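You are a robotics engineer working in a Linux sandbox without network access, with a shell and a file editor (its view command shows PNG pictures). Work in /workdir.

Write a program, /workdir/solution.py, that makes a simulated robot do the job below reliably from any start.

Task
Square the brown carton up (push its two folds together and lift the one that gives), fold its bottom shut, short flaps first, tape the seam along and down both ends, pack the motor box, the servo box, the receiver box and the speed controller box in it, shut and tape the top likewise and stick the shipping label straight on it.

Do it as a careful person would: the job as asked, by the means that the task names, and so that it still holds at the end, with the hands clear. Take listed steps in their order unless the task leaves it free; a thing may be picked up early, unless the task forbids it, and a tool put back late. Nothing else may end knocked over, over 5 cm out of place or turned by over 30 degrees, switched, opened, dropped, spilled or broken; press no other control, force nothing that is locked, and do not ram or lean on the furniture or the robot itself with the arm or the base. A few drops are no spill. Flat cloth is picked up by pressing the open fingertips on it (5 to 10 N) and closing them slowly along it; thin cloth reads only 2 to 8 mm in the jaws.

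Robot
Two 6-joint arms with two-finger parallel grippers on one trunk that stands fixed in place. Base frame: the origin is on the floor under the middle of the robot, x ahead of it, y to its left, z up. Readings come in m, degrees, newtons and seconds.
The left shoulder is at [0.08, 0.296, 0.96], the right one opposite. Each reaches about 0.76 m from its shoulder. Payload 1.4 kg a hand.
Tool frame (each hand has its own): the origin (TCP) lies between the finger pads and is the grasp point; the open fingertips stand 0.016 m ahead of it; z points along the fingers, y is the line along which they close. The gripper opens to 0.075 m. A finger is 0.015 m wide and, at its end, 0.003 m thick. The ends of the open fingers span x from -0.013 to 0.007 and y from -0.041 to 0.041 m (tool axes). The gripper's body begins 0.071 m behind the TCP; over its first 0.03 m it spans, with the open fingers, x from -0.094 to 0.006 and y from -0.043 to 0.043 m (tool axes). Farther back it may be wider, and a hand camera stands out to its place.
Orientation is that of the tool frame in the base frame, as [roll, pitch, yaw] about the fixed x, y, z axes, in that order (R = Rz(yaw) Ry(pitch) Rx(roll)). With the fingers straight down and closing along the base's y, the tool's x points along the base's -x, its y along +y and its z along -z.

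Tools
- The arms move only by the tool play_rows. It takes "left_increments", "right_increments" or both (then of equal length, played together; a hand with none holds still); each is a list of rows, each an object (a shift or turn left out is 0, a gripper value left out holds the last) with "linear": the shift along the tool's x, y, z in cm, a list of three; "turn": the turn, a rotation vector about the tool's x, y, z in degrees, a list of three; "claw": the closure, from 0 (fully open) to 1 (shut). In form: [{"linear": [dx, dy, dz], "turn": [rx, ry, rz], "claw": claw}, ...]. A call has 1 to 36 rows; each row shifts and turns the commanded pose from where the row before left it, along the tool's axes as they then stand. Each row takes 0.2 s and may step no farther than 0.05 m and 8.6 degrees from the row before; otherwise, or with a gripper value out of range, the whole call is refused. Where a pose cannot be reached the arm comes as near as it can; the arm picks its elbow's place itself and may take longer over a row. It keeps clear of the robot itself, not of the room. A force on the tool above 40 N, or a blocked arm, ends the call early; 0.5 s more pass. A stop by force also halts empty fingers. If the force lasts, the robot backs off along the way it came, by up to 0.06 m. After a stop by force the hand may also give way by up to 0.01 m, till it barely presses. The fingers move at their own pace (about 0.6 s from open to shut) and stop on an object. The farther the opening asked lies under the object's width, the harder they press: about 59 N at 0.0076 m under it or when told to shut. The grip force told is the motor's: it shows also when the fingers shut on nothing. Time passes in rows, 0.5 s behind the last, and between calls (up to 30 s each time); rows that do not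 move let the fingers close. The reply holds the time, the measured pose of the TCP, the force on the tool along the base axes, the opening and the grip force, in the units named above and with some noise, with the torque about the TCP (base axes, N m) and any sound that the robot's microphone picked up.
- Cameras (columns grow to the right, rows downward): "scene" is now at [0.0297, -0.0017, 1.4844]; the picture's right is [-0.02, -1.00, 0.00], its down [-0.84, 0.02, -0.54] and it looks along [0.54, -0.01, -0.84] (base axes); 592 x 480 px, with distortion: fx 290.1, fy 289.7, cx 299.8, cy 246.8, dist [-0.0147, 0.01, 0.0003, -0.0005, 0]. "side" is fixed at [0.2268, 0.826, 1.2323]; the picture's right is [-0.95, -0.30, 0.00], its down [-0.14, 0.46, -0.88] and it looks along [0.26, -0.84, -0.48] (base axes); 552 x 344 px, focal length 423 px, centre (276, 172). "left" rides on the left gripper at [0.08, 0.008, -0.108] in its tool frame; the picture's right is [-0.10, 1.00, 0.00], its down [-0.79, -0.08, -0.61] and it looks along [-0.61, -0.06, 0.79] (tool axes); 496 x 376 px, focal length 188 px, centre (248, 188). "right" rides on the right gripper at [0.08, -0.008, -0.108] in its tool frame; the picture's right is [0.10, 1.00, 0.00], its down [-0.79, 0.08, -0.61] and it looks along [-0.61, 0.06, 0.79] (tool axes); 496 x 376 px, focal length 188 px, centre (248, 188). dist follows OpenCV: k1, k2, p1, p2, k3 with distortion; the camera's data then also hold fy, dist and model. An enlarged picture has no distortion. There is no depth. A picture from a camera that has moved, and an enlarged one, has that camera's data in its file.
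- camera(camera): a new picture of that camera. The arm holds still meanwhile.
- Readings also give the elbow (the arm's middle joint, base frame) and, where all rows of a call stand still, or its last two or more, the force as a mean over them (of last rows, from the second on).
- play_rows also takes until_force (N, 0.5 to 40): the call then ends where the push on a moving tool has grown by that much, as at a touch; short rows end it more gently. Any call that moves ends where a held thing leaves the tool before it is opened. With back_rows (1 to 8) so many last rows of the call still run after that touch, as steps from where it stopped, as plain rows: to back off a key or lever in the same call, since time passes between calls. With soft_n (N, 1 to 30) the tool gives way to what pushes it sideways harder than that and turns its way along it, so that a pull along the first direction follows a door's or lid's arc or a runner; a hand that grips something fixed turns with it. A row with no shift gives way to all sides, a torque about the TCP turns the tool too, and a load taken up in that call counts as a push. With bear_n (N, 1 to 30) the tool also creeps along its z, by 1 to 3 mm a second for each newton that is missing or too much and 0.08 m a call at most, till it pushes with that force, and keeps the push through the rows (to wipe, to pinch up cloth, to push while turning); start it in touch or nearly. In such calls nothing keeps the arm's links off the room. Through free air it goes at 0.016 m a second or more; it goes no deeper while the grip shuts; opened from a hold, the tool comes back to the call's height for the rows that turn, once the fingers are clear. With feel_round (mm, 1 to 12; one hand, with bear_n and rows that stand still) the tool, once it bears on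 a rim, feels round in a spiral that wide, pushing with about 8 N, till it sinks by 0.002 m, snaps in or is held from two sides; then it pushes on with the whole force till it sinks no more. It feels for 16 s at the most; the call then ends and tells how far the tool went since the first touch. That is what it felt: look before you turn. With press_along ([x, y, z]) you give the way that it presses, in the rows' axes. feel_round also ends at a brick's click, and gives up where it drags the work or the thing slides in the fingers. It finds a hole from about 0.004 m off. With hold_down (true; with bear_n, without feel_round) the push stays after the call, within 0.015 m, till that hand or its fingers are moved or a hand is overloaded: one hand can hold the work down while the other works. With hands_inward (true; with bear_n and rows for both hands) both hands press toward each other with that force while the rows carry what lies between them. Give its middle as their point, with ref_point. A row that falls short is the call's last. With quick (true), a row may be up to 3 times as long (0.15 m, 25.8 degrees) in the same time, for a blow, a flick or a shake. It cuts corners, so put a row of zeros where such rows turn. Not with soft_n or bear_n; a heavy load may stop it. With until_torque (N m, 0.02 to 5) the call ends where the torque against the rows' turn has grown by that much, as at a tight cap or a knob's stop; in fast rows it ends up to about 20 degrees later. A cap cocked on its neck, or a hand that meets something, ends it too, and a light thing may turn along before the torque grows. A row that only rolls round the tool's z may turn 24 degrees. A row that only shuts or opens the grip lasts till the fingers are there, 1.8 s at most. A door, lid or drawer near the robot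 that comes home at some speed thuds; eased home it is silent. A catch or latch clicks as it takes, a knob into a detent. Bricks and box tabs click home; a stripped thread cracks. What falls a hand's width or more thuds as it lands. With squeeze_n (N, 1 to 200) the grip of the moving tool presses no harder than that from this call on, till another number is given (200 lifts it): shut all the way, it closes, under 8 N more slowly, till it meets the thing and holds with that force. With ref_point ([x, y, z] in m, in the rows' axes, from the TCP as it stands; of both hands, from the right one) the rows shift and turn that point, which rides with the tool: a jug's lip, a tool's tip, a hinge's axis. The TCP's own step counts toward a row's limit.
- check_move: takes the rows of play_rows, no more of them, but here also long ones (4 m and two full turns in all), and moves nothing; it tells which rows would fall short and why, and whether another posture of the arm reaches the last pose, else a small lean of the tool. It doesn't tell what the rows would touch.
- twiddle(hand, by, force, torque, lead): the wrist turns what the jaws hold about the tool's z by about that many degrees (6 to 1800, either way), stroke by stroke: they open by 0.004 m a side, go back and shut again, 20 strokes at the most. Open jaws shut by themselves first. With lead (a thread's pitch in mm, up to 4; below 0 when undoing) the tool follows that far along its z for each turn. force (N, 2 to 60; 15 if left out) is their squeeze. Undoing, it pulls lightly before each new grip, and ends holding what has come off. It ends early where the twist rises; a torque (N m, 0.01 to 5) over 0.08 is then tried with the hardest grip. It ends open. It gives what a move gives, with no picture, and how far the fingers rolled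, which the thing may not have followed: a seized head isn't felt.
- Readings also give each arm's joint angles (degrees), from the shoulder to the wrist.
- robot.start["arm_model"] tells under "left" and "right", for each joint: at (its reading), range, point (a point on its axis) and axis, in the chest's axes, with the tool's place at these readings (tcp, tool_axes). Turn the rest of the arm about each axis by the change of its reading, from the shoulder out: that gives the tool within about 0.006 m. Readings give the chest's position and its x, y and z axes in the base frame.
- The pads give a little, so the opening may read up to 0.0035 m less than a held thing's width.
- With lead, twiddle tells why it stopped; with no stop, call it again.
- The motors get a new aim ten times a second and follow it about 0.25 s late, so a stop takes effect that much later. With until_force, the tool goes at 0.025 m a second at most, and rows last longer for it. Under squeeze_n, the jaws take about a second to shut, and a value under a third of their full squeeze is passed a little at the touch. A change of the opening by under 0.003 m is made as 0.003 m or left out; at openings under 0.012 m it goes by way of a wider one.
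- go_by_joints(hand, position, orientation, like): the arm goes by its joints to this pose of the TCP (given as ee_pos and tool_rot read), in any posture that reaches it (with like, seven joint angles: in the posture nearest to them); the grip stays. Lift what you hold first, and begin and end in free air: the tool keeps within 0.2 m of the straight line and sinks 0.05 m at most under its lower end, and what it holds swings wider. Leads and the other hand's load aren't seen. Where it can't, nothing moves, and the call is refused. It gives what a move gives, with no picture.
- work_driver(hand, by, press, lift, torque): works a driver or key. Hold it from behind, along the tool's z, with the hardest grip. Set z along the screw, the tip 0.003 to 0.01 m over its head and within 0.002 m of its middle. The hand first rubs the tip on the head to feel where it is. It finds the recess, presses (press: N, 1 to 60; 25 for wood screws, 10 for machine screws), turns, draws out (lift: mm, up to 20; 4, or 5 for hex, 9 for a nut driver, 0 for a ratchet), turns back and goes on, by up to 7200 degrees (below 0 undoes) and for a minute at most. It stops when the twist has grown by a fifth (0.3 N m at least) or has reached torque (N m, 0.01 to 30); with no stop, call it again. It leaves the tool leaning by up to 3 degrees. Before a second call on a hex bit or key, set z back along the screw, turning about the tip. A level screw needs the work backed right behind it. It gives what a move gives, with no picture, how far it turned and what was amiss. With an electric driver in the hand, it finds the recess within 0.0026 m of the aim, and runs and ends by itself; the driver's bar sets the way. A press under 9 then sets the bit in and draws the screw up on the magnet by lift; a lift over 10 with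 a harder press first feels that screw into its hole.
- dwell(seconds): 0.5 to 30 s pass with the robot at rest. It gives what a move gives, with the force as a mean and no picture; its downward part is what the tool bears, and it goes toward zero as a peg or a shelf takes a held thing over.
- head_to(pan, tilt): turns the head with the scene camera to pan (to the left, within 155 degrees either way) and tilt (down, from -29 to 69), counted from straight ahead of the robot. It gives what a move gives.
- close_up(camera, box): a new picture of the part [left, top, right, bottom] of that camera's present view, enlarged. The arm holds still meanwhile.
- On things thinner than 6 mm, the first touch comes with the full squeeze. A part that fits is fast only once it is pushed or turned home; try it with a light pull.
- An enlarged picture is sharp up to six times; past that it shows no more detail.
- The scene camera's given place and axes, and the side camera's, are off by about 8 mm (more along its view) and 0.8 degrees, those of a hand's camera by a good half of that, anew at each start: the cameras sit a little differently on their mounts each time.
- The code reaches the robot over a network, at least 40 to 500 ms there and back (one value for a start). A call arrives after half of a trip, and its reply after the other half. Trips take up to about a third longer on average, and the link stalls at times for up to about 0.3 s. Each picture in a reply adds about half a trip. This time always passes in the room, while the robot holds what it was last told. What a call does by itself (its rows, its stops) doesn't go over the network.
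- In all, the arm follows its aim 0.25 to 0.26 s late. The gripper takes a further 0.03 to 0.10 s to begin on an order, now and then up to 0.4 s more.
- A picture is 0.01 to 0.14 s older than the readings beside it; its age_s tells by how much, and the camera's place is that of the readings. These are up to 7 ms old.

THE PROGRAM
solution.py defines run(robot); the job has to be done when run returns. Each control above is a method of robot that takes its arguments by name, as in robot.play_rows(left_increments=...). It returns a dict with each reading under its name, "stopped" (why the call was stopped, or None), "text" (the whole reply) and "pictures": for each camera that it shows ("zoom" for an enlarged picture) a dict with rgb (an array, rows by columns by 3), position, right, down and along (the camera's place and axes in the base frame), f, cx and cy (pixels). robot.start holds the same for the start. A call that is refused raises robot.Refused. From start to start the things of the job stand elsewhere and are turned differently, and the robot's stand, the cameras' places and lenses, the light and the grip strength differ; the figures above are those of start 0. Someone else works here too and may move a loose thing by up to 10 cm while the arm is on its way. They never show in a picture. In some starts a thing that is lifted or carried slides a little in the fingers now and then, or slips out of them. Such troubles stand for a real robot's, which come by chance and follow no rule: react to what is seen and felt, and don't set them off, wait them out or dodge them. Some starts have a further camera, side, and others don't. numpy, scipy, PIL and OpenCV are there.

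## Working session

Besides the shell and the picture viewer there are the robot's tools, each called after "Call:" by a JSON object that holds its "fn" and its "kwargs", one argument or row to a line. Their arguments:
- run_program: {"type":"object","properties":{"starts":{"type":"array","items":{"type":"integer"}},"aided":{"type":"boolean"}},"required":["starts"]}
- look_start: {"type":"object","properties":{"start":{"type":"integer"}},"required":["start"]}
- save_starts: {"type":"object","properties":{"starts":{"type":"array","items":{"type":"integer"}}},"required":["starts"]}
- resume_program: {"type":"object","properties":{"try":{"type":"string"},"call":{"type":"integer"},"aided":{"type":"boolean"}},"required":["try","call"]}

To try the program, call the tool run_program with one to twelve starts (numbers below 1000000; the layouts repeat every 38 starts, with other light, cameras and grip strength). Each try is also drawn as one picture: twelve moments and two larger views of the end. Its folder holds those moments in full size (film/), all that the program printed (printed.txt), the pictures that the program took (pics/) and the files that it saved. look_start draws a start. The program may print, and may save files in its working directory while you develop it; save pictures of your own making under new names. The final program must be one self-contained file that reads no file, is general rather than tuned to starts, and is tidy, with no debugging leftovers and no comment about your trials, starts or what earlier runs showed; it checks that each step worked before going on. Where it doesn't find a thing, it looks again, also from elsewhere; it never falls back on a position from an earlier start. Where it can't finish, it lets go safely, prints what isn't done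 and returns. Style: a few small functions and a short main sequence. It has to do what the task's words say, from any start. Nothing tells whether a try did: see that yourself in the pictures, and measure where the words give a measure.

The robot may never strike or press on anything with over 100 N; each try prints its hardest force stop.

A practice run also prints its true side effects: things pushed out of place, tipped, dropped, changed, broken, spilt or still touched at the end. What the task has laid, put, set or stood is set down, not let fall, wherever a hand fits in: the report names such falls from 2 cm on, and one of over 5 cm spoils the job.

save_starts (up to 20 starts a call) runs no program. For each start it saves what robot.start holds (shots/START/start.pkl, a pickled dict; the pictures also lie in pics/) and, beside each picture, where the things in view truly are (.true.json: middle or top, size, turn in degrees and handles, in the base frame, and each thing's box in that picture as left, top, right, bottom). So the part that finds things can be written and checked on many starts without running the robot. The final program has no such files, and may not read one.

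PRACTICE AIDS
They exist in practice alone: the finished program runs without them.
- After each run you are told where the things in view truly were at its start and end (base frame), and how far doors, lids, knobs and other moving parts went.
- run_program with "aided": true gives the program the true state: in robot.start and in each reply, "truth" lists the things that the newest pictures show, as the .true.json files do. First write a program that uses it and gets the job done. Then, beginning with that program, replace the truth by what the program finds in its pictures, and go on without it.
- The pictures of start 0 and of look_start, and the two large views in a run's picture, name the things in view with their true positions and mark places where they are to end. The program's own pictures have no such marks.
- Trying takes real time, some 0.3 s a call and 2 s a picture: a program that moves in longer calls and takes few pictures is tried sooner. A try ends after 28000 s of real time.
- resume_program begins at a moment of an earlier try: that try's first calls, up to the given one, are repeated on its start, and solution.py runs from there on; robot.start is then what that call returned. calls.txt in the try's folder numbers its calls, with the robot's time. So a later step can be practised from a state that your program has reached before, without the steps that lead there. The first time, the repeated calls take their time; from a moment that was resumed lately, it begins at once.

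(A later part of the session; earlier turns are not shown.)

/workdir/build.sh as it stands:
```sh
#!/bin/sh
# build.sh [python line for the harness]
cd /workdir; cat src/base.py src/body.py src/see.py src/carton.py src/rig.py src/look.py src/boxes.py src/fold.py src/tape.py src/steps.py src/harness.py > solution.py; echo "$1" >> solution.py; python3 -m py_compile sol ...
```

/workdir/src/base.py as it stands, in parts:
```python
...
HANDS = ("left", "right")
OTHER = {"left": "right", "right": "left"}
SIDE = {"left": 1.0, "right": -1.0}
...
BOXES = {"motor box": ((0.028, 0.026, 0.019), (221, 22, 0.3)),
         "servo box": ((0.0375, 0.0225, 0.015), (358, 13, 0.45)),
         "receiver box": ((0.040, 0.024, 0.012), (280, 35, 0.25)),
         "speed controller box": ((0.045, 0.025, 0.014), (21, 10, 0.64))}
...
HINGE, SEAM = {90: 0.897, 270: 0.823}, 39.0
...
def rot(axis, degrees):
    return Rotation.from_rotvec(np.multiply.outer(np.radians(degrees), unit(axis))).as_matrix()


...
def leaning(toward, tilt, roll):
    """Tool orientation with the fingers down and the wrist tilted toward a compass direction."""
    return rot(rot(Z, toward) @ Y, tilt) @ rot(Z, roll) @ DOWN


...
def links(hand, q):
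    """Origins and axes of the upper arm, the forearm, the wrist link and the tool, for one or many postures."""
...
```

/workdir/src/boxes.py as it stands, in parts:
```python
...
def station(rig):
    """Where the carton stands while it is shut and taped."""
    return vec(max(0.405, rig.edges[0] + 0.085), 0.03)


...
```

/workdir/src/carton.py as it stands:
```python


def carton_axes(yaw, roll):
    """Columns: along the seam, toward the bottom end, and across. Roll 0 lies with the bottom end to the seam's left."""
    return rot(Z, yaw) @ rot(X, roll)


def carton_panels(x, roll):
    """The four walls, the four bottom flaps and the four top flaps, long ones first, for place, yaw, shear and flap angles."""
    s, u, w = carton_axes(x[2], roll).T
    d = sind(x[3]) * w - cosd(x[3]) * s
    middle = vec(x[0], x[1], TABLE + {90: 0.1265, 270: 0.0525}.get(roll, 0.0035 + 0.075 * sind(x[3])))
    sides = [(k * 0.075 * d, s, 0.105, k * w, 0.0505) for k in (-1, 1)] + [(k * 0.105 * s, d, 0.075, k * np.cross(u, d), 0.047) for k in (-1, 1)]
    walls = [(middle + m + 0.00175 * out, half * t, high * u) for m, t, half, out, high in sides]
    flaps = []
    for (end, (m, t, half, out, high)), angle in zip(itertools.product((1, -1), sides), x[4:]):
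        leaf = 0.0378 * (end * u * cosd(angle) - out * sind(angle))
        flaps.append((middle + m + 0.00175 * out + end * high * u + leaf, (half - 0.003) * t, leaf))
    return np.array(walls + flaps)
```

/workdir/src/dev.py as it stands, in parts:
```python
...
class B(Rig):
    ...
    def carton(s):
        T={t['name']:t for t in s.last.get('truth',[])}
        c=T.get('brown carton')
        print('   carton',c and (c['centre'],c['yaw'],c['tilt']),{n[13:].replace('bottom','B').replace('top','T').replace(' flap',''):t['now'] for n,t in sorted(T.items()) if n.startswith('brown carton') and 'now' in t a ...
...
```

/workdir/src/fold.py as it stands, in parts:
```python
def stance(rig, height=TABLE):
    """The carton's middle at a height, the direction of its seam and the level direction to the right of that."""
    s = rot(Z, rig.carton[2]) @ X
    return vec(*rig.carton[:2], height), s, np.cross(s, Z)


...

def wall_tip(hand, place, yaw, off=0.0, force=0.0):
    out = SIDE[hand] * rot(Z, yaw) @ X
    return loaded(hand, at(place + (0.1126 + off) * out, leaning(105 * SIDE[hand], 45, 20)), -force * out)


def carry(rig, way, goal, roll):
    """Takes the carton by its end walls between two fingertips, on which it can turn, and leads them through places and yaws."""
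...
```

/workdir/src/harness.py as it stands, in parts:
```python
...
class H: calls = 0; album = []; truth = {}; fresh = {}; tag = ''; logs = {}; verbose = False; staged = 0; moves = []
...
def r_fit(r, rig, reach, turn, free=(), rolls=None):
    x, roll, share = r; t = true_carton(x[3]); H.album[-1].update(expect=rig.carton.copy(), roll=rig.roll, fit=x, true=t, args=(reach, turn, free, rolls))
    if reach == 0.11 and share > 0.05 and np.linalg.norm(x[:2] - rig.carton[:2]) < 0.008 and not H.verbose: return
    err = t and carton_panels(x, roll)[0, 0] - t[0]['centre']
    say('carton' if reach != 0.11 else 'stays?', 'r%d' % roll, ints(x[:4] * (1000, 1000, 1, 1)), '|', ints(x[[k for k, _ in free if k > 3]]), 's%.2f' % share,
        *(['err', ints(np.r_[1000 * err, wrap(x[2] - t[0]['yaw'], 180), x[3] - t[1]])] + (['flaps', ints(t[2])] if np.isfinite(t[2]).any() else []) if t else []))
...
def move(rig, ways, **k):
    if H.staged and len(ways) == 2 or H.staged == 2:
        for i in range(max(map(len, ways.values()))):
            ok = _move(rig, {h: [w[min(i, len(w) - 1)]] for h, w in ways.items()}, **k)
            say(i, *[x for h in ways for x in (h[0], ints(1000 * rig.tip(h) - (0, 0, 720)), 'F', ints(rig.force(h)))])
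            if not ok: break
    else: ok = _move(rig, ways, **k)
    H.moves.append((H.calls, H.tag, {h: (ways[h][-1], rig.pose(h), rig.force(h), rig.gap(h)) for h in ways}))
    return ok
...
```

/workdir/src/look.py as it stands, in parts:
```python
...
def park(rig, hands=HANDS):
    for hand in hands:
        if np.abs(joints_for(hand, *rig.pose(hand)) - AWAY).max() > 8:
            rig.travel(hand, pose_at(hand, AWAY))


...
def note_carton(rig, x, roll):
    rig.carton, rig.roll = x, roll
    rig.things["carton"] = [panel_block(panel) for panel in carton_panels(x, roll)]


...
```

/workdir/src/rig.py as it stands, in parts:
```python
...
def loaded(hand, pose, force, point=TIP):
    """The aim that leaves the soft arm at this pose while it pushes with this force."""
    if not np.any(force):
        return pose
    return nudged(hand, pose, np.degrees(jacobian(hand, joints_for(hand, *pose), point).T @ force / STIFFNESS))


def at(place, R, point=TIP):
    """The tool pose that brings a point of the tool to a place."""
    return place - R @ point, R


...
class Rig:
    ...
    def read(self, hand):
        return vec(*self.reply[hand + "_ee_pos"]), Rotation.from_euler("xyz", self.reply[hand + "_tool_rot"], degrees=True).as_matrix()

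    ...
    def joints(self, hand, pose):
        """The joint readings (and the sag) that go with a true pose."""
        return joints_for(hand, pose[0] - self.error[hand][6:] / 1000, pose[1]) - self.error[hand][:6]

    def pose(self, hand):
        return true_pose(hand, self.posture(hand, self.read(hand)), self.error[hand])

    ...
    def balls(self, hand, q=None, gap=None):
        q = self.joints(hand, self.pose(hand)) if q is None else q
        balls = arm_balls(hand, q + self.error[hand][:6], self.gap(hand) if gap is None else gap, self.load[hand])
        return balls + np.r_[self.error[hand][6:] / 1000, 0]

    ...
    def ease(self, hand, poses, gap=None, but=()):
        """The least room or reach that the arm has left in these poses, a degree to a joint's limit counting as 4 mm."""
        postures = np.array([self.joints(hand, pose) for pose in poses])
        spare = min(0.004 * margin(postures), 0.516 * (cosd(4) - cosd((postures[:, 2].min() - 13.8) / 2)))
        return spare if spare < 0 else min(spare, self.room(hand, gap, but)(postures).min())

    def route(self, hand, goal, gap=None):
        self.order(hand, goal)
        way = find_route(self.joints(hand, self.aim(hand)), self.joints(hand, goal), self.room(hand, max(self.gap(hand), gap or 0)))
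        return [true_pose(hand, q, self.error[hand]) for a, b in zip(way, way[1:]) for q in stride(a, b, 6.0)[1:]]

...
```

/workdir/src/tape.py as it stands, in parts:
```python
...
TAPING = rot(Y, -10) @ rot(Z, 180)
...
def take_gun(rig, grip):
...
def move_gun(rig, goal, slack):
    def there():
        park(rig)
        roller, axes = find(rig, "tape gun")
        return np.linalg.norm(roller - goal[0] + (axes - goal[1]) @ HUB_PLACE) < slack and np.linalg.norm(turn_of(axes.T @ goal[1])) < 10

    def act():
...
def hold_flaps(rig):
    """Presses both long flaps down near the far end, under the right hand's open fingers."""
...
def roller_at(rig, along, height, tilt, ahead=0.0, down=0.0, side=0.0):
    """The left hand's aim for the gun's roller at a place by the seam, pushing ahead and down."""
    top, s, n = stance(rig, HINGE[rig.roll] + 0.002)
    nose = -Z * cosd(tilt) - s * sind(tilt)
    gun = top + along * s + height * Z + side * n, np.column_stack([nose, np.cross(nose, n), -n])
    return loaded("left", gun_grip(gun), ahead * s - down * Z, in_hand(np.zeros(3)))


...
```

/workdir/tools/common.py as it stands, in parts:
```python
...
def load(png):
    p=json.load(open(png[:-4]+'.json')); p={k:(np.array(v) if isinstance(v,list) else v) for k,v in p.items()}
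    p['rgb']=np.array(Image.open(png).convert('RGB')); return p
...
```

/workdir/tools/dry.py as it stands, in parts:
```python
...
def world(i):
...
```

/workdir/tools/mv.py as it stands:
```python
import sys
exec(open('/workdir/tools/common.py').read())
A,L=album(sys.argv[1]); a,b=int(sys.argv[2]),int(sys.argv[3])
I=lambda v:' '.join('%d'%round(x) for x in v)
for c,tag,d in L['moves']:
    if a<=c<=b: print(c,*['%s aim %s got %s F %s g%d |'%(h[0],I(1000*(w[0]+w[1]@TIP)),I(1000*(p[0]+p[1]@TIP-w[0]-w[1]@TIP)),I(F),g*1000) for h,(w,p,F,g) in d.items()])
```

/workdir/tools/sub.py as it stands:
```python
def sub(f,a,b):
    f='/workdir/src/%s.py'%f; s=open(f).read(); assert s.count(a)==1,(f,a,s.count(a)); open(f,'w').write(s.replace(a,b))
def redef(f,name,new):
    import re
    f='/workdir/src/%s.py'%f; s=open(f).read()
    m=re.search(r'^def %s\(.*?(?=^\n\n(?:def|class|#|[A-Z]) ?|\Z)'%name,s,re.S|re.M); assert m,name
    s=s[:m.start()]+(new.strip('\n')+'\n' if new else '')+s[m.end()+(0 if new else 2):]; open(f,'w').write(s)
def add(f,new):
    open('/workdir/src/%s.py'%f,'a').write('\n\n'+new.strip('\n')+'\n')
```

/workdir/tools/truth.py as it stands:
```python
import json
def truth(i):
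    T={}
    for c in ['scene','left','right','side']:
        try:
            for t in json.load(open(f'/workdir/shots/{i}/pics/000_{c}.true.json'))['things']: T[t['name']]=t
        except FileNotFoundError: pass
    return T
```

View /workdir/v/b.png

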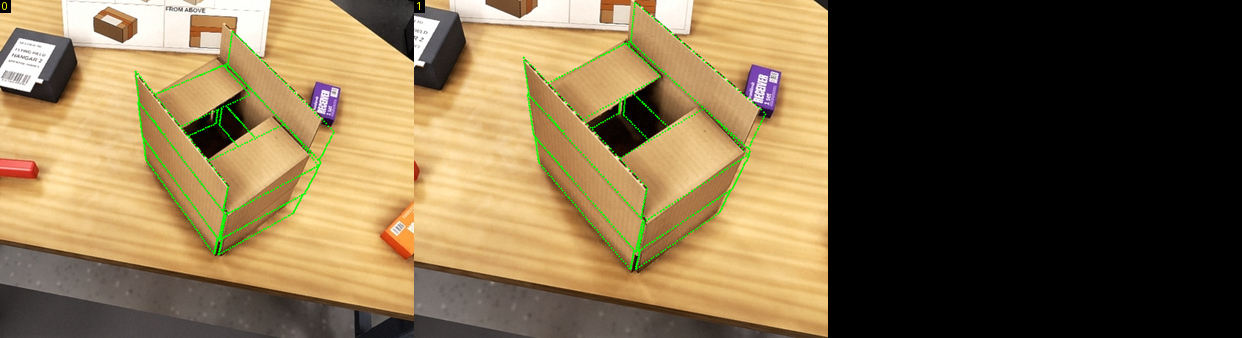

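```bash
cd /workdir && python3 - <<'E'
exec(open('/workdir/tools/sub.py').read())
sub('look','''    park(rig)
    for reach, turn, enough in''','''    park(rig)
    if rig.carton[3] > 60 and all(index != 3 for index, _ in free):
        free = [(3, np.arange(78, 103, 2)), *free]
    for reach, turn, enough in''')
E
ls runs/083_start0/film; grep -n "" runs/083_start0/calls.txt | sed -n 240,262p | cut -c1-150; grep -n "def turn_to\|def twist\|def rotate\|def carry\|def turn" exp/*.py src/dev*.py
```

```text
00_497s.png
01_497s.png
02_531s.png
03_531s.png
04_564s.png
05_564s.png
06_595s.png
07_595s.png
08_631s.png
09_631s.png
10_651s.png
11_651s.png
240:240 531.0 s play_rows
241:241 534.7 s play_rows
242:242 534.9 s close_up
243:243 539.3 s play_rows
244:244 543.9 s play_rows
245:245 550.1 s play_rows
246:246 554.9 s play_rows
247:247 555.0 s close_up
248:248 555.9 s close_up
249:249 564.4 s play_rows
250:250 570.3 s play_rows
251:251 570.4 s close_up
252:252 575.5 s play_rows
253:253 579.0 s play_rows
254:254 585.1 s play_rows
255:255 589.8 s play_rows
256:256 589.9 s close_up
257:257 595.1 s play_rows
258:258 600.8 s play_rows
259:259 601.0 s close_up
260:260 606.1 s play_rows
261:261 609.5 s play_rows
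262:262 615.6 s play_rows
exp/lib1.py:3:def carry(b,c0,yaw0,phi,steps,F=10,beta=42,gap=0.04,look=False):
exp/lib1.py:13:def turn_steps(c0,c1,yaw0,yaw1,h0,h1,w1=None):
src/dev_old.py:106:def carry(b,c0,yaw0,phi,steps,sq=0.008):
src/dev_old.py:115:def turn_steps(c0,c1,yaw,h0,h1):
```

View /workdir/runs/083_start0/film.png

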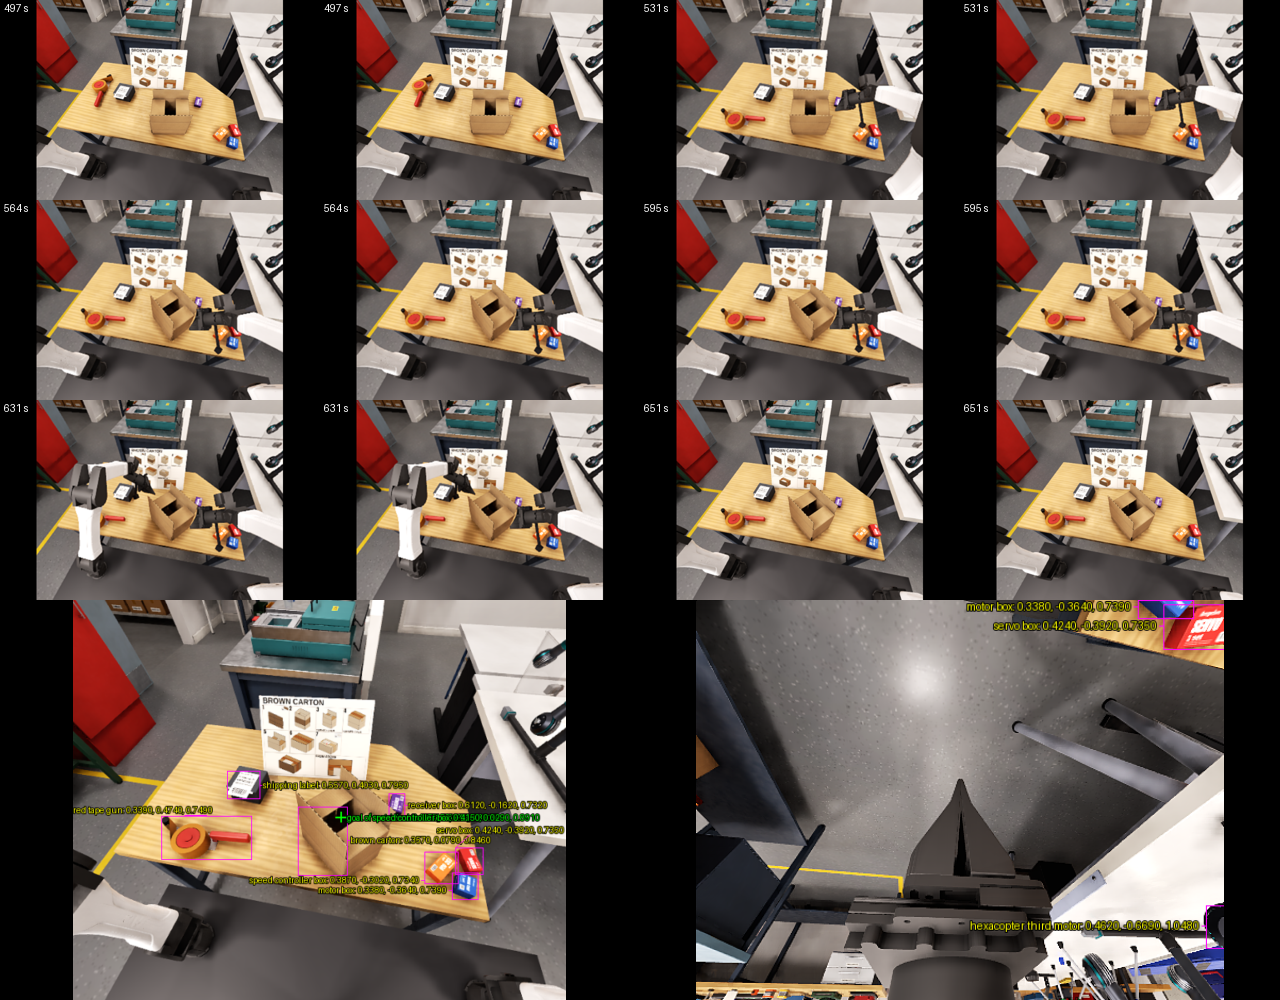

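```bash
cd /workdir && cat > /tmp/a.py <<'E'
import sys; __name__='m'
exec(open('/workdir/tools/dry.py').read())
for i in (5,15,12):
  rig=world(i)
  for n in BOXES: del rig.things[n]
  for roll in (90,270):
    for yaw in (100,65,39,30):
      note_carton(rig,np.r_[station(rig),yaw,90,[0,0,88,88]*2],roll); place=stance(rig,HINGE[roll]-0.025)[0]; out=[]
      for hand in HANDS:
        for k,kr in ((0,0),(0.5,0),(0.5,1),(1,1)):
          o=SIDE[hand]*rot(Z,yaw)@X
          P=[loaded(hand,at(place+(0.1126+off)*o+h*Z,leaning(105*SIDE[hand]+k*(yaw-90),45,20+kr*(yaw-90))),-f*o) for off,h,f in ((0.03,0.02,0),(0,0,15))]
          out.append(int(1000*rig.ease(hand,P,0,['carton',OTHER[hand]])))
      print(i,station(rig),roll,yaw,out)
E
python3 /tmp/a.py
```

```text
5 [0.405 0.03 ] 90 100 [132, 137, 129, 135, 136, 134, 135, 121]
5 [0.405 0.03 ] 90 65 [118, 78, 74, 34, 101, 85, 98, 82]
5 [0.405 0.03 ] 90 39 [73, -32, -32, -113, 77, 54, 98, 72]
5 [0.405 0.03 ] 90 30 [61, -55, -59, -132, 74, 52, 90, 72]
5 [0.405 0.03 ] 270 100 [64, 70, 63, 70, 94, 94, 94, 94]
5 [0.405 0.03 ] 270 65 [66, 59, 84, 49, 61, 45, 43, 27]
5 [0.405 0.03 ] 270 39 [85, 4, 3, -84, 14, -17, 24, -1]
5 [0.405 0.03 ] 270 30 [76, -32, -32, -105, 4, -21, 29, -1]
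15 [0.405 0.03 ] 90 100 [140, 141, 141, 142, 136, 134, 135, 121]
15 [0.405 0.03 ] 90 65 [118, 78, 74, 34, 101, 85, 98, 82]
15 [0.405 0.03 ] 90 39 [73, -32, -32, -113, 77, 54, 98, 72]
15 [0.405 0.03 ] 90 30 [61, -55, -59, -132, 74, 52, 90, 72]
15 [0.405 0.03 ] 270 100 [85, 92, 91, 93, 94, 94, 94, 94]
15 [0.405 0.03 ] 270 65 [65, 58, 85, 49, 61, 45, 43, 27]
15 [0.405 0.03 ] 270 39 [85, 4, 3, -84, 14, -17, 24, -1]
15 [0.405 0.03 ] 270 30 [76, -32, -32, -105, 4, -21, 29, -1]
12 [0.405 0.03 ] 90 100 [140, 141, 141, 142, 136, 134, 135, 121]
12 [0.405 0.03 ] 90 65 [118, 78, 74, 34, 101, 85, 98, 82]
12 [0.405 0.03 ] 90 39 [73, -32, -32, -113, 77, 54, 98, 72]
12 [0.405 0.03 ] 90 30 [61, -55, -59, -132, 74, 52, 90, 72]
12 [0.405 0.03 ] 270 100 [92, 93, 92, 93, 94, 94, 94, 94]
12 [0.405 0.03 ] 270 65 [90, 91, 91, 49, 61, 45, 43, 27]
12 [0.405 0.03 ] 270 39 [85, 4, 3, -84, 14, -17, 24, -1]
12 [0.405 0.03 ] 270 30 [76, -32, -32, -105, 4, -21, 29, -1]
```

```bash
cd /workdir && python3 - <<'E'
exec(open('/workdir/tools/sub.py').read())
redef('fold','wall_tip','''
def wall_tip(hand, place, yaw, off=0.0, force=0.0):
    """A shut fingertip at an end wall. The right hand turns along, or the finger's flank would meet the wall."""
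    out, swing = SIDE[hand] * rot(Z, yaw) @ X, (yaw - 90) * (hand == "right")
    return loaded(hand, at(place + (0.1126 + off) * out, leaning(105 * SIDE[hand] + swing / 2, 45, 20 + swing)), -force * out)
''')
sub('harness',"if H.staged and len(ways) == 2 or H.staged == 2:","if H.staged and len(ways) == 2 and H.calls < globals().get('UNTIL', 9999) or H.staged == 2:")
sub('harness',"""    if reach == 0.11 and share""","""    if not H.verbose and H.tag in ('lay_straight',) and share > 0.08: return
    if reach == 0.11 and share""")
E
./build.sh "RESUME=(83,0,7); H.staged=1; UNTIL=262"
```

```text
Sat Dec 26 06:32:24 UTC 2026
```

Call:
{"fn": "resume_program", "kwargs": {
  "try": "runs/083_start0",
  "call": 238,
  "aided": true
}}

```text
start 0: the program ran to its end; ended at 779 s after 95 calls; force stops 0; side effects: spares gun on the floor; picture: runs/084_start0/film.png
truly, at the start (base frame, m): brown carton middle [0.41, 0.22, 0.722], turned -4.0 degrees; motor box middle [0.406, 0.032, 0.739], turned -177.0 degrees; brown carton inside top [0.407, 0.175, 0.798], turned -4.0 degrees; servo box middle [0.434, -0.137, 0.735], turned -73.0 degrees; receiver box middle [0.612, -0.155, 0.732], turned -17.0 degrees; speed controller box middle [0.387, -0.302, 0.734], turned 140.0 degrees; shipping label middle [0.557, 0.403, 0.795], turned -95.0 degrees; brown carton left wall middle [0.38, 0.222, 0.728], turned to 2.0 degrees (shut 90.0, open 0.0); brown carton left top flap middle [0.387, 0.307, 0.728], turned to 0.0 degrees (shut 90.0, open 0.0); brown carton left bottom flap middle [0.374, 0.137, 0.728], turned to 0.0 degrees (shut 90.0, open 0.0); hexacopter third motor middle [0.462, -0.669, 1.048], turned to -0.0 degrees (shut 0.0, open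 360.0); brown carton front top flap middle [0.417, 0.308, 0.722], turned to 0.0 degrees (shut 90.0, open 0.0); brown carton front bottom flap middle [0.404, 0.131, 0.722], turned to 0.0 degrees (shut 90.0, open 0.0); brown carton back wall middle [0.56, 0.208, 0.731], turned to 178.0 degrees (shut 90.0, open 0.0); brown carton back top flap middle [0.567, 0.297, 0.731], turned to 0.0 degrees (shut 90.0, open 0.0); brown carton back bottom flap middle [0.553, 0.12, 0.731], turned to 0.0 degrees (shut 90.0, open 0.0)
truly, at the end (base frame, m): brown carton middle [0.368, 0.035, 0.846], turned -121.0 degrees; motor box middle [0.338, -0.364, 0.739], turned 166.0 degrees; brown carton inside top [0.434, -0.005, 0.891], turned -121.0 degrees; servo box middle [0.424, -0.392, 0.735], turned 15.0 degrees; receiver box middle [0.612, -0.162, 0.732], turned -9.0 degrees; speed controller box middle [0.387, -0.302, 0.734], turned 140.0 degrees; shipping label middle [0.557, 0.403, 0.795], turned -95.0 degrees; hexacopter third motor middle [0.462, -0.669, 1.048], turned to -0.0 degrees (shut 0.0, open 360.0)
truly, parts that move: brown carton left wall turns from 90 (shut) to 0 (open) degrees: 2 at the start, 2 to 92.4 on the way, 89.8 at the end; brown carton left top flap turns from 90 (shut) to 0 (open) degrees: 0 at the start, 0 to 0.2 on the way, 0.2 at the end; brown carton left bottom flap turns from 90 (shut) to 0 (open) degrees: 0 at the start, 0 to 90.1 on the way, 87.3 at the end; hexacopter third motor turns from 0 (shut) to 360 (open) degrees: -0 at the start, -0 to -0 on the way, -0 at the end; brown carton front top flap turns from 90 (shut) to 0 (open) degrees: 0 at the start, 0 to 2 on the way, 1.2 at the end; brown carton front bottom flap turns from 90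 (shut) to 0 (open) degrees: 0 at the start, -1.4 to 90.3 on the way, 53.1 at the end; brown carton back wall turns from 90 (shut) to 0 (open) degrees: 178 at the start, 87.6 to 178 on the way, 90.2 at the end; brown carton back top flap turns from 90 (shut) to 0 (open) degrees: 0 at the start, 0 to 2.2 on the way, 1.1 at the end
   #239 carton r90 405 30 99 88 |  s0.16 err -1 0 1 -1 ?
   #243 0 l 386 154 153 F -1 1 3 r 423 -92 153 F 0 0 1
   #244 1 l 388 142 153 F 0 1 0 r 422 -81 151 F -6 0 0
   #245 2 l 387 137 156 F 0 11 0 r 421 -74 156 F 5 -11 1
   #246 0 l 400 138 155 F -3 11 1 r 408 -76 156 F 7 -10 0
   #247 1 l 416 137 155 F -3 11 0 r 394 -77 156 F 5 -11 0
   #248 2 l 435 133 154 F -3 12 0 r 379 -74 156 F 4 -12 0
   #249 3 l 453 126 154 F 7 15 0 r 366 -69 156 F -1 -13 0
   #250 4 l 472 116 153 F 2 16 3 r 350 -58 157 F -3 -13 2
   #251 5 l 488 104 152 F 6 13 2 r 335 -45 158 F -7 -11 3
   #252 6 l 494 102 152 F -4 0 0 r 316 -40 151 F -3 -4 0
   #253 7 l 512 117 163 F -5 0 0 r 298 -56 161 F 3 4 -1
   #256 carton r90 406 28 40 92 |  s0.11 err -1 -1 1 -1 ?
   #257 carton r90 407 28 41 92 | -3 0 s0.12 err -1 -1 1 0 ?
   #262 0 l 319 128 221 F -3 2 -2 r 469 -46 204 F 1 0 1
   #263 1 l 330 117 222 F -4 2 -3 r 459 -34 204 F 7 0 2
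   #272 carton r90 406 29 41 92 | 57 54 s0.15 err -2 -1 1 0 ?
== 8 fold_long_flaps done: call 272, clock 618, cpu 16
   #273 carton r90 406 29 41 92 | 57 54 s0.15 err -2 -1 1 0 ?
   #274 note tape gun [0.3385 0.4661 0.749 ] [-0. -8.  0.] 0
   #276 handle 2 16 0 ('err', '8 -3 0', -0.4)
   #286 tape_seam the right forearm leant on something, up to 13 N
   #287 tape_seam the right forearm leant on something, up to 13 N
   #290 tape_seam left hand out of reach, approached as far as the arm can: row 5 (row 5: the arm would meet the other arm; short by 0.008 m and 0.0
once more, since a hand was stopped
   #294 tape_seam heard: thud, thud
   #299 carton r90 432 -6 58 90 | 42 51 s0.18 err -2 -1 1 -1 ?
once more, since the tape gun is not to be seen
   #316 carton r90 432 -6 58 90 | 42 51 s0.17 err -2 -1 1 -1 ?
once more, since the tape gun is not to be seen
   #333 carton r90 431 -6 58 90 | 45 51 s0.17 err -2 -1 1 -1 ?
FAILED in tape_seam call 333 File "solution.py", line 1634, in run | File "solution.py", line 1489, in tape_seam | File "solution.py", line 903, in persist | raise Trouble(what) | <run_path>.Trouble: the tape does not hold
```

```bash
cd /workdir && python3 tools/mv.py 084_start0 275 296; LAST=9 LIM=0.03 python3 tools/dry.py 0 | tr ' ' '\n' | grep -A1 tape_seam | tr '\n' ' '; sed -n 280,296p runs/084_start0/calls.txt; ls runs/084_start0/film
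```

```text
275 l aim 362 403 800 got -1 -1 0 F 0 0 2 g60 |
277 l aim 365 418 770 got 0 -1 1 F -1 1 2 g60 |
278 l aim 365 420 769 got 0 -1 1 F 0 0 2 g60 |
279 l aim 365 420 729 got 0 0 1 F -1 -1 3 g60 |
280 l aim 365 420 729 got -1 0 1 F 0 0 0 g21 |
281 l aim 365 418 830 got 1 -1 -2 F 0 0 -7 g21 |
284 r aim 447 64 989 got -1 0 -1 F -1 -1 2 g75 |
285 r aim 438 42 869 got 9 21 29 F 2 1 13 g75 |
286 l aim 258 -124 1079 got 8 5 28 F -2 10 2 g21 |
287 l aim 258 -124 1079 got -9 3 -29 F 0 2 -5 g21 |
288 l aim 265 -118 1059 got -11 3 -29 F -1 1 -2 g21 |
289 l aim 311 -95 1051 got -24 -16 -24 F -4 -2 -4 g21 |
290 l aim 314 -99 1090 got -24 -18 -33 F -2 -2 -6 g21 |
291 l aim 291 -116 925 got 15 -1 17 F -6 -4 0 g21 |
292 l aim 291 -116 924 got 28 5 27 F -1 0 0 g41 |
293 l aim 298 -87 989 got 22 10 17 F 2 -5 -2 g41 |
294 r aim 448 37 942 got -1 1 -2 F -1 0 -2 g75 |
295 l aim 82 546 1004 got -18 -2 11 F 1 -2 0 g41 |
296 l aim 82 546 1004 got 0 -1 0 F -1 -2 -2 g41 |
tape_seam:jointl 8(park/travel) tape_seam:arms 8(run_tape/roll_tape) tape_seam:jointr 8(park/travel) 280 640.4 s play_rows
281 642.3 s play_rows
282 642.4 s close_up
283 651.3 s play_rows
284 652.7 s play_rows
285 655.0 s play_rows
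286 664.3 s play_rows
287 665.4 s play_rows
288 666.6 s play_rows
289 668.5 s play_rows
290 670.1 s play_rows
291 675.5 s play_rows
292 676.8 s play_rows
293 678.3 s play_rows
294 679.9 s play_rows
295 688.1 s play_rows
296 689.1 s play_rows
00_497s.png
01_532s.png
02_532s.png
03_562s.png
04_593s.png
05_624s.png
06_624s.png
07_664s.png
08_703s.png
09_743s.png
10_743s.png
11_779s.png
```

View /workdir/runs/084_start0/film.png

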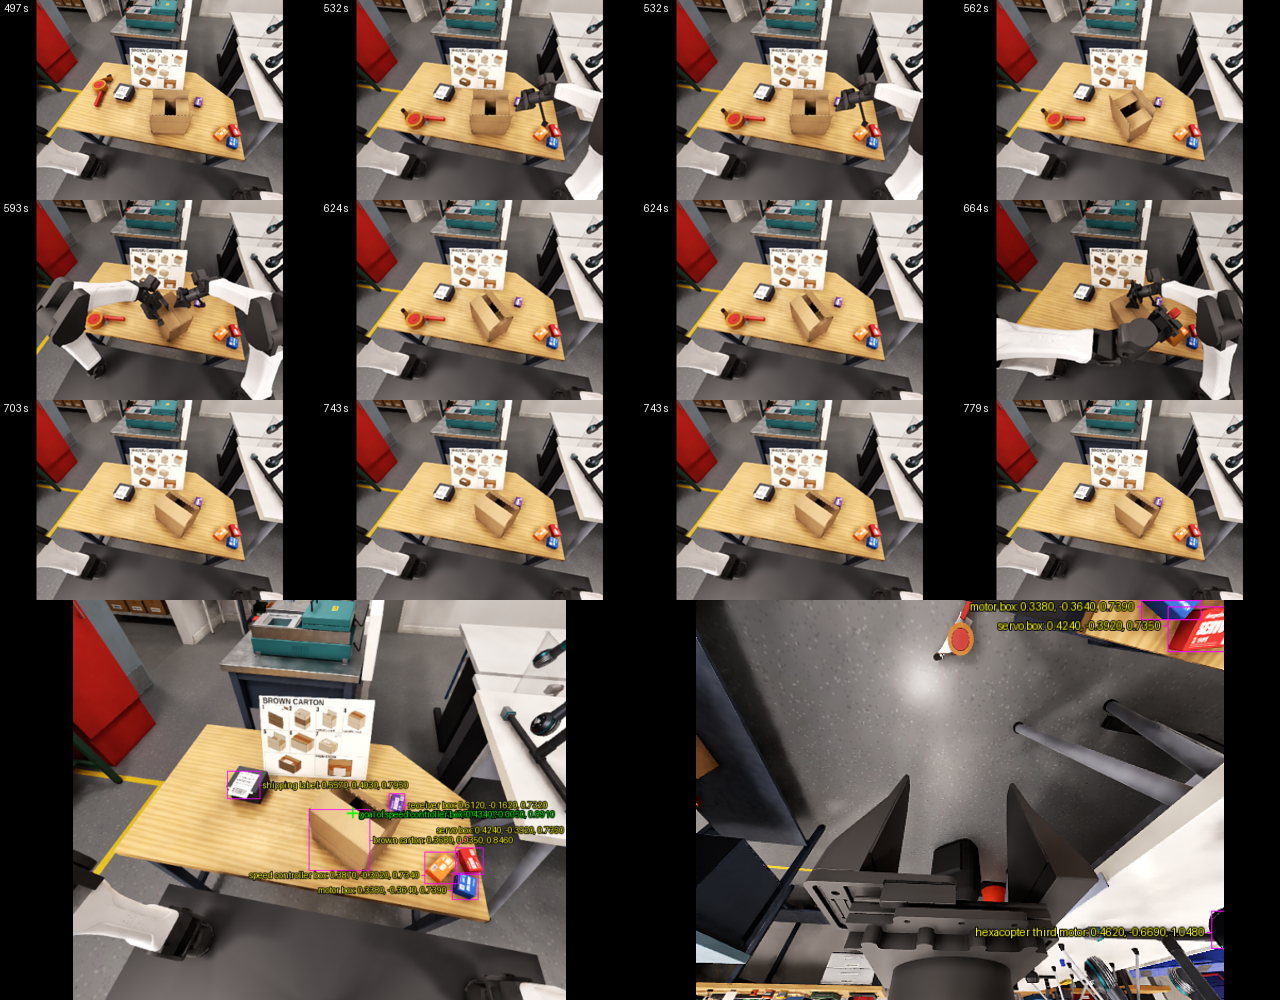

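View /workdir/runs/084_start0/film/07_664s.png

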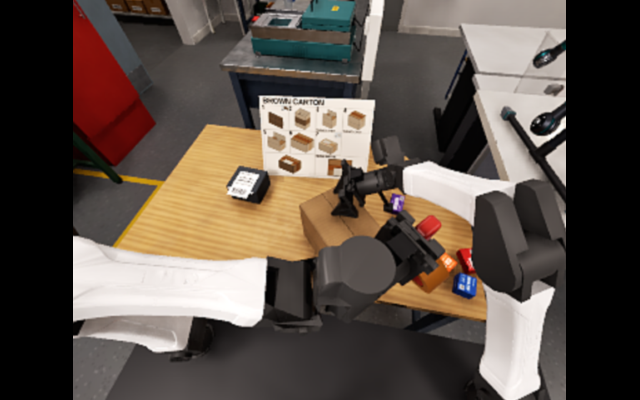

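```bash
cd /workdir && cat exp/lib3.py exp/lib4.py | cut -c1-260 | head -90
```

```text
SLOTS={"receiver box":(-0.031,-0.047,0.026),"motor box":(0.031,-0.017,0.008),"speed controller box":(-0.031,0.05,-0.015),"servo box":(0.031,0.059,-0.016)}
def box_grip(middle,axes,half,lean,along=0,tilt=0):
    return at(middle+(half[2]-0.015)*Z+along*axes[:,0],axes@rot(X,tilt)@rot(Y,-lean)@DOWN)
def ease(b,h,poses,gap,but=()):
    m=min(margin(h,*p) for p in poses)
    if m<0: return m/10
    k=b.room(h,gap,but)(np.array([joints_for(h,*p) for p in poses])).min()
    return min(m/10,(k+0.002)/0.004)
def best_grip(b,name,leans,tilts,along=0,hands=('right',)):
    middle,axes,half=b.things[name][0]; L=[]
    for h,k,lean,tilt in itertools.product(hands,(0,180),leans,tilts):
        P=box_grip(middle,axes@rot(Z,k),half,lean,along,tilt)
        L.append((min(ease(b,h,[up(P,0.003),up(P,0.06)],2*half[1]+0.02,[name]),1.2)-abs(tilt)/30-abs(lean)/300,h,k,lean,tilt))
    L.sort(); print(name,L[-2:]); return L[-1]
def take(b,name,h,k,lean,tilt,along=0):
    middle,axes,half=b.things[name][0]; P=box_grip(middle,axes@rot(Z,k),half,lean,along,tilt)
    b.travel(h,up(P,0.06),opening=min(0.075,2*half[1]+0.022)); b.go('down',**{h:[P]},step=0.015); b.grip(h,0); print('gap',b.gap(h))
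    del b.things[name]; b.go('lift',**{h:[up(P,0.06)]},step=0.02,quiet=True)
    Q=box_grip(np.zeros(3),LEVEL,half,lean,along)
    b.load[h]=np.column_stack([(CUBE*(half-0.01)-Q[0])@Q[1],np.full(8,0.012)])
def drop(b,h,half):
    b.grip(h,2*half[1]+0.008); b.load[h]=()
def park(b,name,spot,yaw):
    half=vec(*BOXES[name][0]); _,h,k,lean,tilt=best_grip(b,name,range(0,61,10),(0,-10,10,-20,20,-30,30)); take(b,name,h,k,lean,tilt)
    goal=vec(*spot,0.72+half[2]); P=box_grip(goal,rot(Z,yaw),half,lean)
    b.travel(h,up(P,0.06)); b.go('set',**{h:[P]},step=0.015); drop(b,h,half); b.go('up',**{h:[up(P,0.06)]},quiet=True)
    b.things[name]=[(goal,rot(Z,yaw),half)]
def pack(b,name,top,s):
    n=np.cross(s,Z); lane,where,along=SLOTS[name]; lean=6+150*(where+along); half=vec(*BOXES[name][0])
    sc,h,k,_,_=best_grip(b,name,[lean],[0],along)
    if sc<0.3: return False
    take(b,name,h,k,lean,0,along)
    def P(z,u,extra=0):
        A=rot(Z,heading(s))@rot(X,-9 if lane>0 else 7*(1-u))@rot(Y,-extra)
        m=vec(*top[:2],0.7275+half[2]+z)+(lane*(1-0.75*u)+0.008*u)*n+(where-u*(where+along-0.015))*s
        return box_grip(m,A,half,lean,along)
    W=[P(0.19,1,18-lean),P(0.12,1,(18-lean)/4),P(0.075,1),P(0.048,0),P(0.004,0)]
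    print('margins',[round(margin(h,*w)) for w in W],(1000*b.room(h)(np.array([joints_for(h,*w) for w in W]))).round())
    b.travel(h,W[0]); b.go('in',right=W[1:],step=0.015); see(b); drop(b,h,half)
    b.go('out',right=W[-2::-1],step=0.025,quiet=True); return True
def short(h,top,s,phi,off=0.006,dz=0,lean=40,r=0.058):
    inw=-SIDE[h]*s
    return at(tipat(top-0.105*inw,inw,phi,r,off=off)+dz*Z,frame(-Z*cosd(lean)+inw*sind(lean),x=-inw))
def spread(b,top,s):
    P=lambda h,*a,**k: short(h,top,s,*a,**k)
    for h in ('right','left'): b.travel(h,P(h,0,-0.035,0.03),opening=0.075)
    b.go('in',**{h:[P(h,0,-0.032)] for h in HANDS}); see(b)
    b.go('spread',**{h:[P(h,-f,o) for f,o in ((0,-0.022),(20,-0.014),(40,-0.008),(60,-0.005),(80,-0.005),(100,-0.005),(112,-0.005))] for h in HANDS},step=0.015); see(b)
    b.robot.dwell(seconds=3)
    b.go('up',**{h:[P(h,-f,-0.008) for f in (100,80,60)]+[P(h,-55,-0.04)] for h in HANDS},step=0.02,quiet=True); see(b)
def cblock(b,top,s,z):
    b.things['carton']=[(vec(*top[:2],(z+0.72)/2),rot(Z,heading(s)),vec(0.109,0.079,(z-0.72)/2+0.003))]
def hold_and_gun(b,z,o,gy):
    see(b); c,s,n=upright(b); top=vec(*c[:2],z); print('top',top,heading(s))
    p,R=b.aim('left'); b.go('off',left=[(p+0.02*Z-0.16*n,R)],quiet=True)
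    lean=rot(Z,-138)@s; Rh=frame(-Z*cosd(52)-sind(52)*lean,x=lean)
    H=lambda z,f=0: loaded('right',at(top+0.055*s+(z+0.007)*Z,Rh),-f*Z)
    b.go('over',right=[H(0.08),H(0.055)],claw=0,quiet=True); b.go('hold',right=[H(0.025,5),H(0,15)],step=0.02); see(b); b.zoom('side',top,0.2)
    cblock(b,top,s,z)
    G=gun_grasp(o,gy,1,10); b.travel('left',up(G,0.07),opening=0.06); del b.things['gun']
    b.go('down',left=[G],step=0.02,quiet=True); b.grip('left',0); print(b.gap('left'))
    b.go('lift',left=[up(G,0.1)],step=0.02,quiet=True); see(b)
    b.load['left']=gunload()
def tape(b,z):
    c,s,n=upright(b); top=vec(*c[:2],z); T=top+0.002*Z; cblock(b,top,s,z)
    p,R=gtool(np.zeros(3),np.eye(3)); RO=-p@R; side=[0.0]
    b.weight['left']=(4.0,(vec(-0.125,0.04,0)-p)@R)
    def L(d,dz,al,F=0*Z): return loaded('left',gtool(T+d*s+dz*Z+side[0]*n,gun_axes(s,al)),F,RO)
    def rep(tag,d=None,fix=True):
        p,R=b.pose('left'); q=p+R@RO-T; G=R@gtool(np.zeros(3),np.eye(3))[1].T
        print(tag,'roller',(1000*vec(q@s,q@n,q[2])).round(1),'al',np.degrees(np.arctan2(-G[:,0]@s,-G[2,0])).round(1),'dq',(joints_for('left',*b.aim('left'))-joints_for('left',p,R)).round(1),b.force('left'),b.force('right'))
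        if fix: side[0]-=0.7*q@n
        if d is not None: b.zoom('side',top+d*s,0.13); b.carton()
    b.travel('left',L(-0.15,-0.02,-8))
    b.move({'left':[L(-0.14,-0.04,-8)]},step=0.008); rep('air',-0.08)
    b.move({'left':[L(-0.116,-0.04,-8,6*s)]},step=0.008); rep('wall')
    b.move({'left':[L(-0.116,-0.002,-8,6*s)]},step=0.008); rep('up')
    b.move({'left':[L(-0.118,0.0,-8),L(-0.118,0.022,-8),L(-0.095,0.022,-6),L(-0.095,0.012,-6,-8*Z)]},step=0.008); rep('corner')
    b.move({'left':[L(-0.035,0.012,0,-8*Z)]},step=0.01); rep('top')
    p,R=b.pose('right'); b.go('lift',right=[(p+0.03*Z,R),(p+0.04*Z+0.12*n,R)],quiet=True)
    b.move({'left':[L(0.06,0.012,25,-8*Z)]},step=0.01); rep('top',0)
    c,_,_=upright(b); top=vec(*c[:2],z); T=top+0.002*Z; print(top); cblock(b,top,s,z)
    lam=30; Rc=frame(-Z*cosd(lam)+s*sind(lam),x=n); inner=vec(-0.003,0.039*np.sign(Rc[:,1]@s),0.016)
    C=lambda dd,dz,F=0*Z: loaded('right',at(T+(-0.1086+0.0765*cosd(lam)-0.004+dd)*s+dz*Z+0.0*n,Rc,inner),F,inner)
    b.travel('right',C(-0.02,0.03)); b.go('clamp',right=[C(-0.01,0.005),C(0,0,-10*Z)],step=0.01)
    b.move({'left':[L(0.10,0.012,35,-8*Z)]},step=0.01); rep('top',0.05)
    b.move({'left':[L(0.10,0.016,38),L(0.135,0.016,50),L(0.135,-0.008,60)]},step=0.008); rep('out',0.08)
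    b.move({'left':[L(0.118,-0.008,60,-6*s)],'right':[C(0,0,-10*Z+4*s)]},step=0.008); rep('wall2',0.08)
    b.move({'left':[L(0.118,-0.06,60,-6*s)]},step=0.008); rep('down',0.08)
    for al in (45,35):
```

```bash
cd /workdir && cat > /tmp/a.py <<'E'
import sys; __name__='m'
exec(open('/workdir/tools/dry.py').read())
S=pickle.load(open('/workdir/runs/084_start0/snap08.pkl','rb'))
rig=world(0); rig.__dict__.update({k:v for k,v in S['rig'].items() if k in ('things','seen','carton','roll','home','rest','edges')})
take_gun(rig,TAPING); hold_flaps(rig)
print('right',rig.joints('right',rig.pose('right')), [l[0] for l in links('right',rig.joints('right',rig.pose('right')))])
way=rig.route('left',roller_at(rig,-0.15,-0.02,-8))
B=rig.balls('right')[0]
def near(P):
    A=rig.balls('left',rig.joints('left',P))[0]; D=cdist(A[:,:3],B[:,:3])-A[:,3:]-B[:,3]; i,j=np.unravel_index(D.argmin(),D.shape)
    return '%d mm l%d r%d'%(D.min()*1000,i,j),A[i].round(3),B[j].round(3),rig.joints('left',P).round()
for P in way[-12:]: print(*near(P))
for pt in [(-0.14, -0.04, -8),(-0.116, -0.04, -8, 6),(-0.116, -0.002, -8, 6),(-0.118, 0.022, -8), (-0.095, 0.022, -6), (-0.095, 0.012, -6, 0, 8),(-0.05, 0.012, -2, 0, 8)]: print(pt,*near(roller_at(rig,*pt)))
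print(len(B))
E
python3 /tmp/a.py; grep -n "leant" -r runs/*/printed.txt | head
```

```text
right [ 29.308  37.99   86.898  26.409  42.158 -47.379] [array([ 0.219, -0.211,  1.168]), array([ 0.424, -0.095,  1.077]), array([ 0.455, -0.078,  1.012]), array([0.44 , 0.03 , 0.879])]
47 mm l47 r22 [0.384 0.071 1.048 0.029] [0.422 0.005 0.994 0.017] [ 58. -26. 128. -15. 120. -39.]
66 mm l47 r22 [0.356 0.03  1.082 0.029] [0.422 0.005 0.994 0.017] [ 63. -30. 129. -21. 121. -35.]
61 mm l47 r32 [ 0.322 -0.004  1.119  0.029] [ 0.389 -0.116  1.106  0.04 ] [ 69. -34. 130. -26. 123. -30.]
45 mm l38 r22 [0.389 0.015 1.062 0.014] [0.422 0.005 0.994 0.017] [ 74. -33. 133. -28. 119. -29.]
44 mm l38 r31 [ 0.357 -0.027  1.039  0.014] [ 0.424 -0.095  1.077  0.045] [ 78. -33. 137. -30. 116. -28.]
68 mm l38 r31 [ 0.318 -0.064  1.014  0.014] [ 0.424 -0.095  1.077  0.045] [ 83. -32. 141. -33. 112. -27.]
82 mm l48 r37 [ 0.14  -0.098  1.038  0.029] [ 0.176 -0.235  1.105  0.045] [ 88. -32. 145. -35. 108. -26.]
73 mm l49 r37 [ 0.15  -0.1    1.051  0.029] [ 0.176 -0.235  1.105  0.045] [ 85. -27. 140. -31. 110. -21.]
67 mm l49 r37 [ 0.164 -0.111  1.038  0.029] [ 0.176 -0.235  1.105  0.045] [ 83. -22. 136. -27. 112. -17.]
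52 mm l44 r36 [ 0.191 -0.093  1.153  0.02 ] [ 0.219 -0.211  1.168  0.05 ] [ 80. -16. 131. -23. 114. -12.]
34 mm l45 r36 [ 0.211 -0.106  1.168  0.02 ] [ 0.219 -0.211  1.168  0.05 ] [ 78. -11. 127. -19. 116.  -8.]
23 mm l45 r35 [ 0.239 -0.117  1.152  0.02 ] [ 0.281 -0.176  1.192  0.04 ] [ 75.  -6. 122. -15. 117.  -3.]
(-0.14, -0.04, -8) 29 mm l45 r34 [ 0.246 -0.11   1.132  0.02 ] [ 0.317 -0.156  1.163  0.04 ] [ 74.  -6. 127. -20. 116.  -3.]
(-0.116, -0.04, -8, 6) 32 mm l45 r34 [ 0.274 -0.085  1.122  0.02 ] [ 0.317 -0.156  1.163  0.04 ] [ 69.  -8. 129. -18. 116. -11.]
(-0.116, -0.002, -8, 6) 22 mm l45 r34 [ 0.274 -0.085  1.16   0.02 ] [ 0.317 -0.156  1.163  0.04 ] [ 69. -10. 121.  -9. 116. -11.]
(-0.118, 0.022, -8) 20 mm l44 r34 [ 0.266 -0.093  1.164  0.02 ] [ 0.317 -0.156  1.163  0.04 ] [ 70. -10. 116.  -5. 112.  -4.]
(-0.095, 0.022, -6) 27 mm l44 r34 [ 0.29  -0.072  1.166  0.02 ] [ 0.317 -0.156  1.163  0.04 ] [ 64. -12. 117.  -5. 106.  -3.]
(-0.095, 0.012, -6, 0, 8) 29 mm l45 r34 [ 0.286 -0.073  1.152  0.02 ] [ 0.317 -0.156  1.163  0.04 ] [ 64. -12. 120.  -1. 105.  -1.]
(-0.05, 0.012, -2, 0, 8) 35 mm l38 r8 [0.345 0.013 0.874 0.014] [0.4   0.025 0.891 0.01 ] [ 51. -14. 121.   1.  92.  -0.]
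38
runs/006_start19/printed.txt:3:    ['the left forearm leant on something, up to 8 N', "stopped in row 1 (left hand): the force on the tool changed by as much as was asked; the commanded pose now lies on the row's line, as far along as the tool got"]
runs/006_start19/printed.txt:8:    ['the left forearm leant on something, up to 15 N']
runs/006_start19/printed.txt:12:    ['the left forearm leant on something, up to 4 N']
runs/006_start19/printed.txt:18:    ['the left forearm leant on something, up to 4 N']
runs/006_start19/printed.txt:21:    ['the left forearm leant on something, up to 4 N']
runs/007_start15/printed.txt:1:    ['the left forearm leant on something, up to 6 N']
runs/007_start15/printed.txt:4:    ['the left forearm leant on something, up to 34 N', 'hardest press of base, trunk or arm so far: 34 N']
runs/007_start15/printed.txt:7:    ['the left forearm leant on something, up to 33 N', 'hardest press of base, trunk or arm so far: 34 N']
runs/007_start15/printed.txt:11:    ['the left forearm leant on something, up to 30 N', 'hardest press of base, trunk or arm so far: 34 N']
runs/007_start15/printed.txt:14:    ['the left forearm leant on something, up to 29 N', 'hardest press of base, trunk or arm so far: 34 N']
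```

```bash
cd /workdir && sed -i 's/  with mp.Pool(2) as P: P.map(job,\[float(a) for a in sys.argv\[1:\]\])/  job(float(sys.argv[1]))/' /tmp/opt.py; export OMP_NUM_THREADS=1; (python3 /tmp/opt.py 0.405 > /tmp/o1 & python3 /tmp/opt.py 0.435 > /tmp/o2; wait); cat /tmp/o1 /tmp/o2
```

```text
[   0.405    0.133   44.086 -121.884   72.       0.058    5.037   -0.734   29.867] 90 {'hold rjoint': 36, 'hold rcarton': 45, 'hold gun': 30, 'hold arms': 44, 'clamp ljoint': 44}
[   0.405    0.133   44.086 -121.884   72.       0.058    5.037   -0.734   29.867] 270 {'hold rcarton': 45, 'hold ljoint': 50, 'hold lfix': 28, 'hold gun': 33, 'hold arms': 47, 'clamp rfix': 51, 'clamp ljoint': 44}
[   0.435    0.089   36.224 -119.283   72.       0.062   -3.213   -0.172   30.138] 90 {'hold rjoint': 45, 'hold rcarton': 45, 'hold gun': 38, 'hold arms': 53, 'clamp ljoint': 46}
[   0.435    0.089   36.224 -119.283   72.       0.062   -3.213   -0.172   30.138] 270 {'hold rcarton': 45, 'hold ljoint': 47, 'hold lfix': 37, 'hold gun': 40, 'hold arms': 58, 'clamp ljoint': 55}
```

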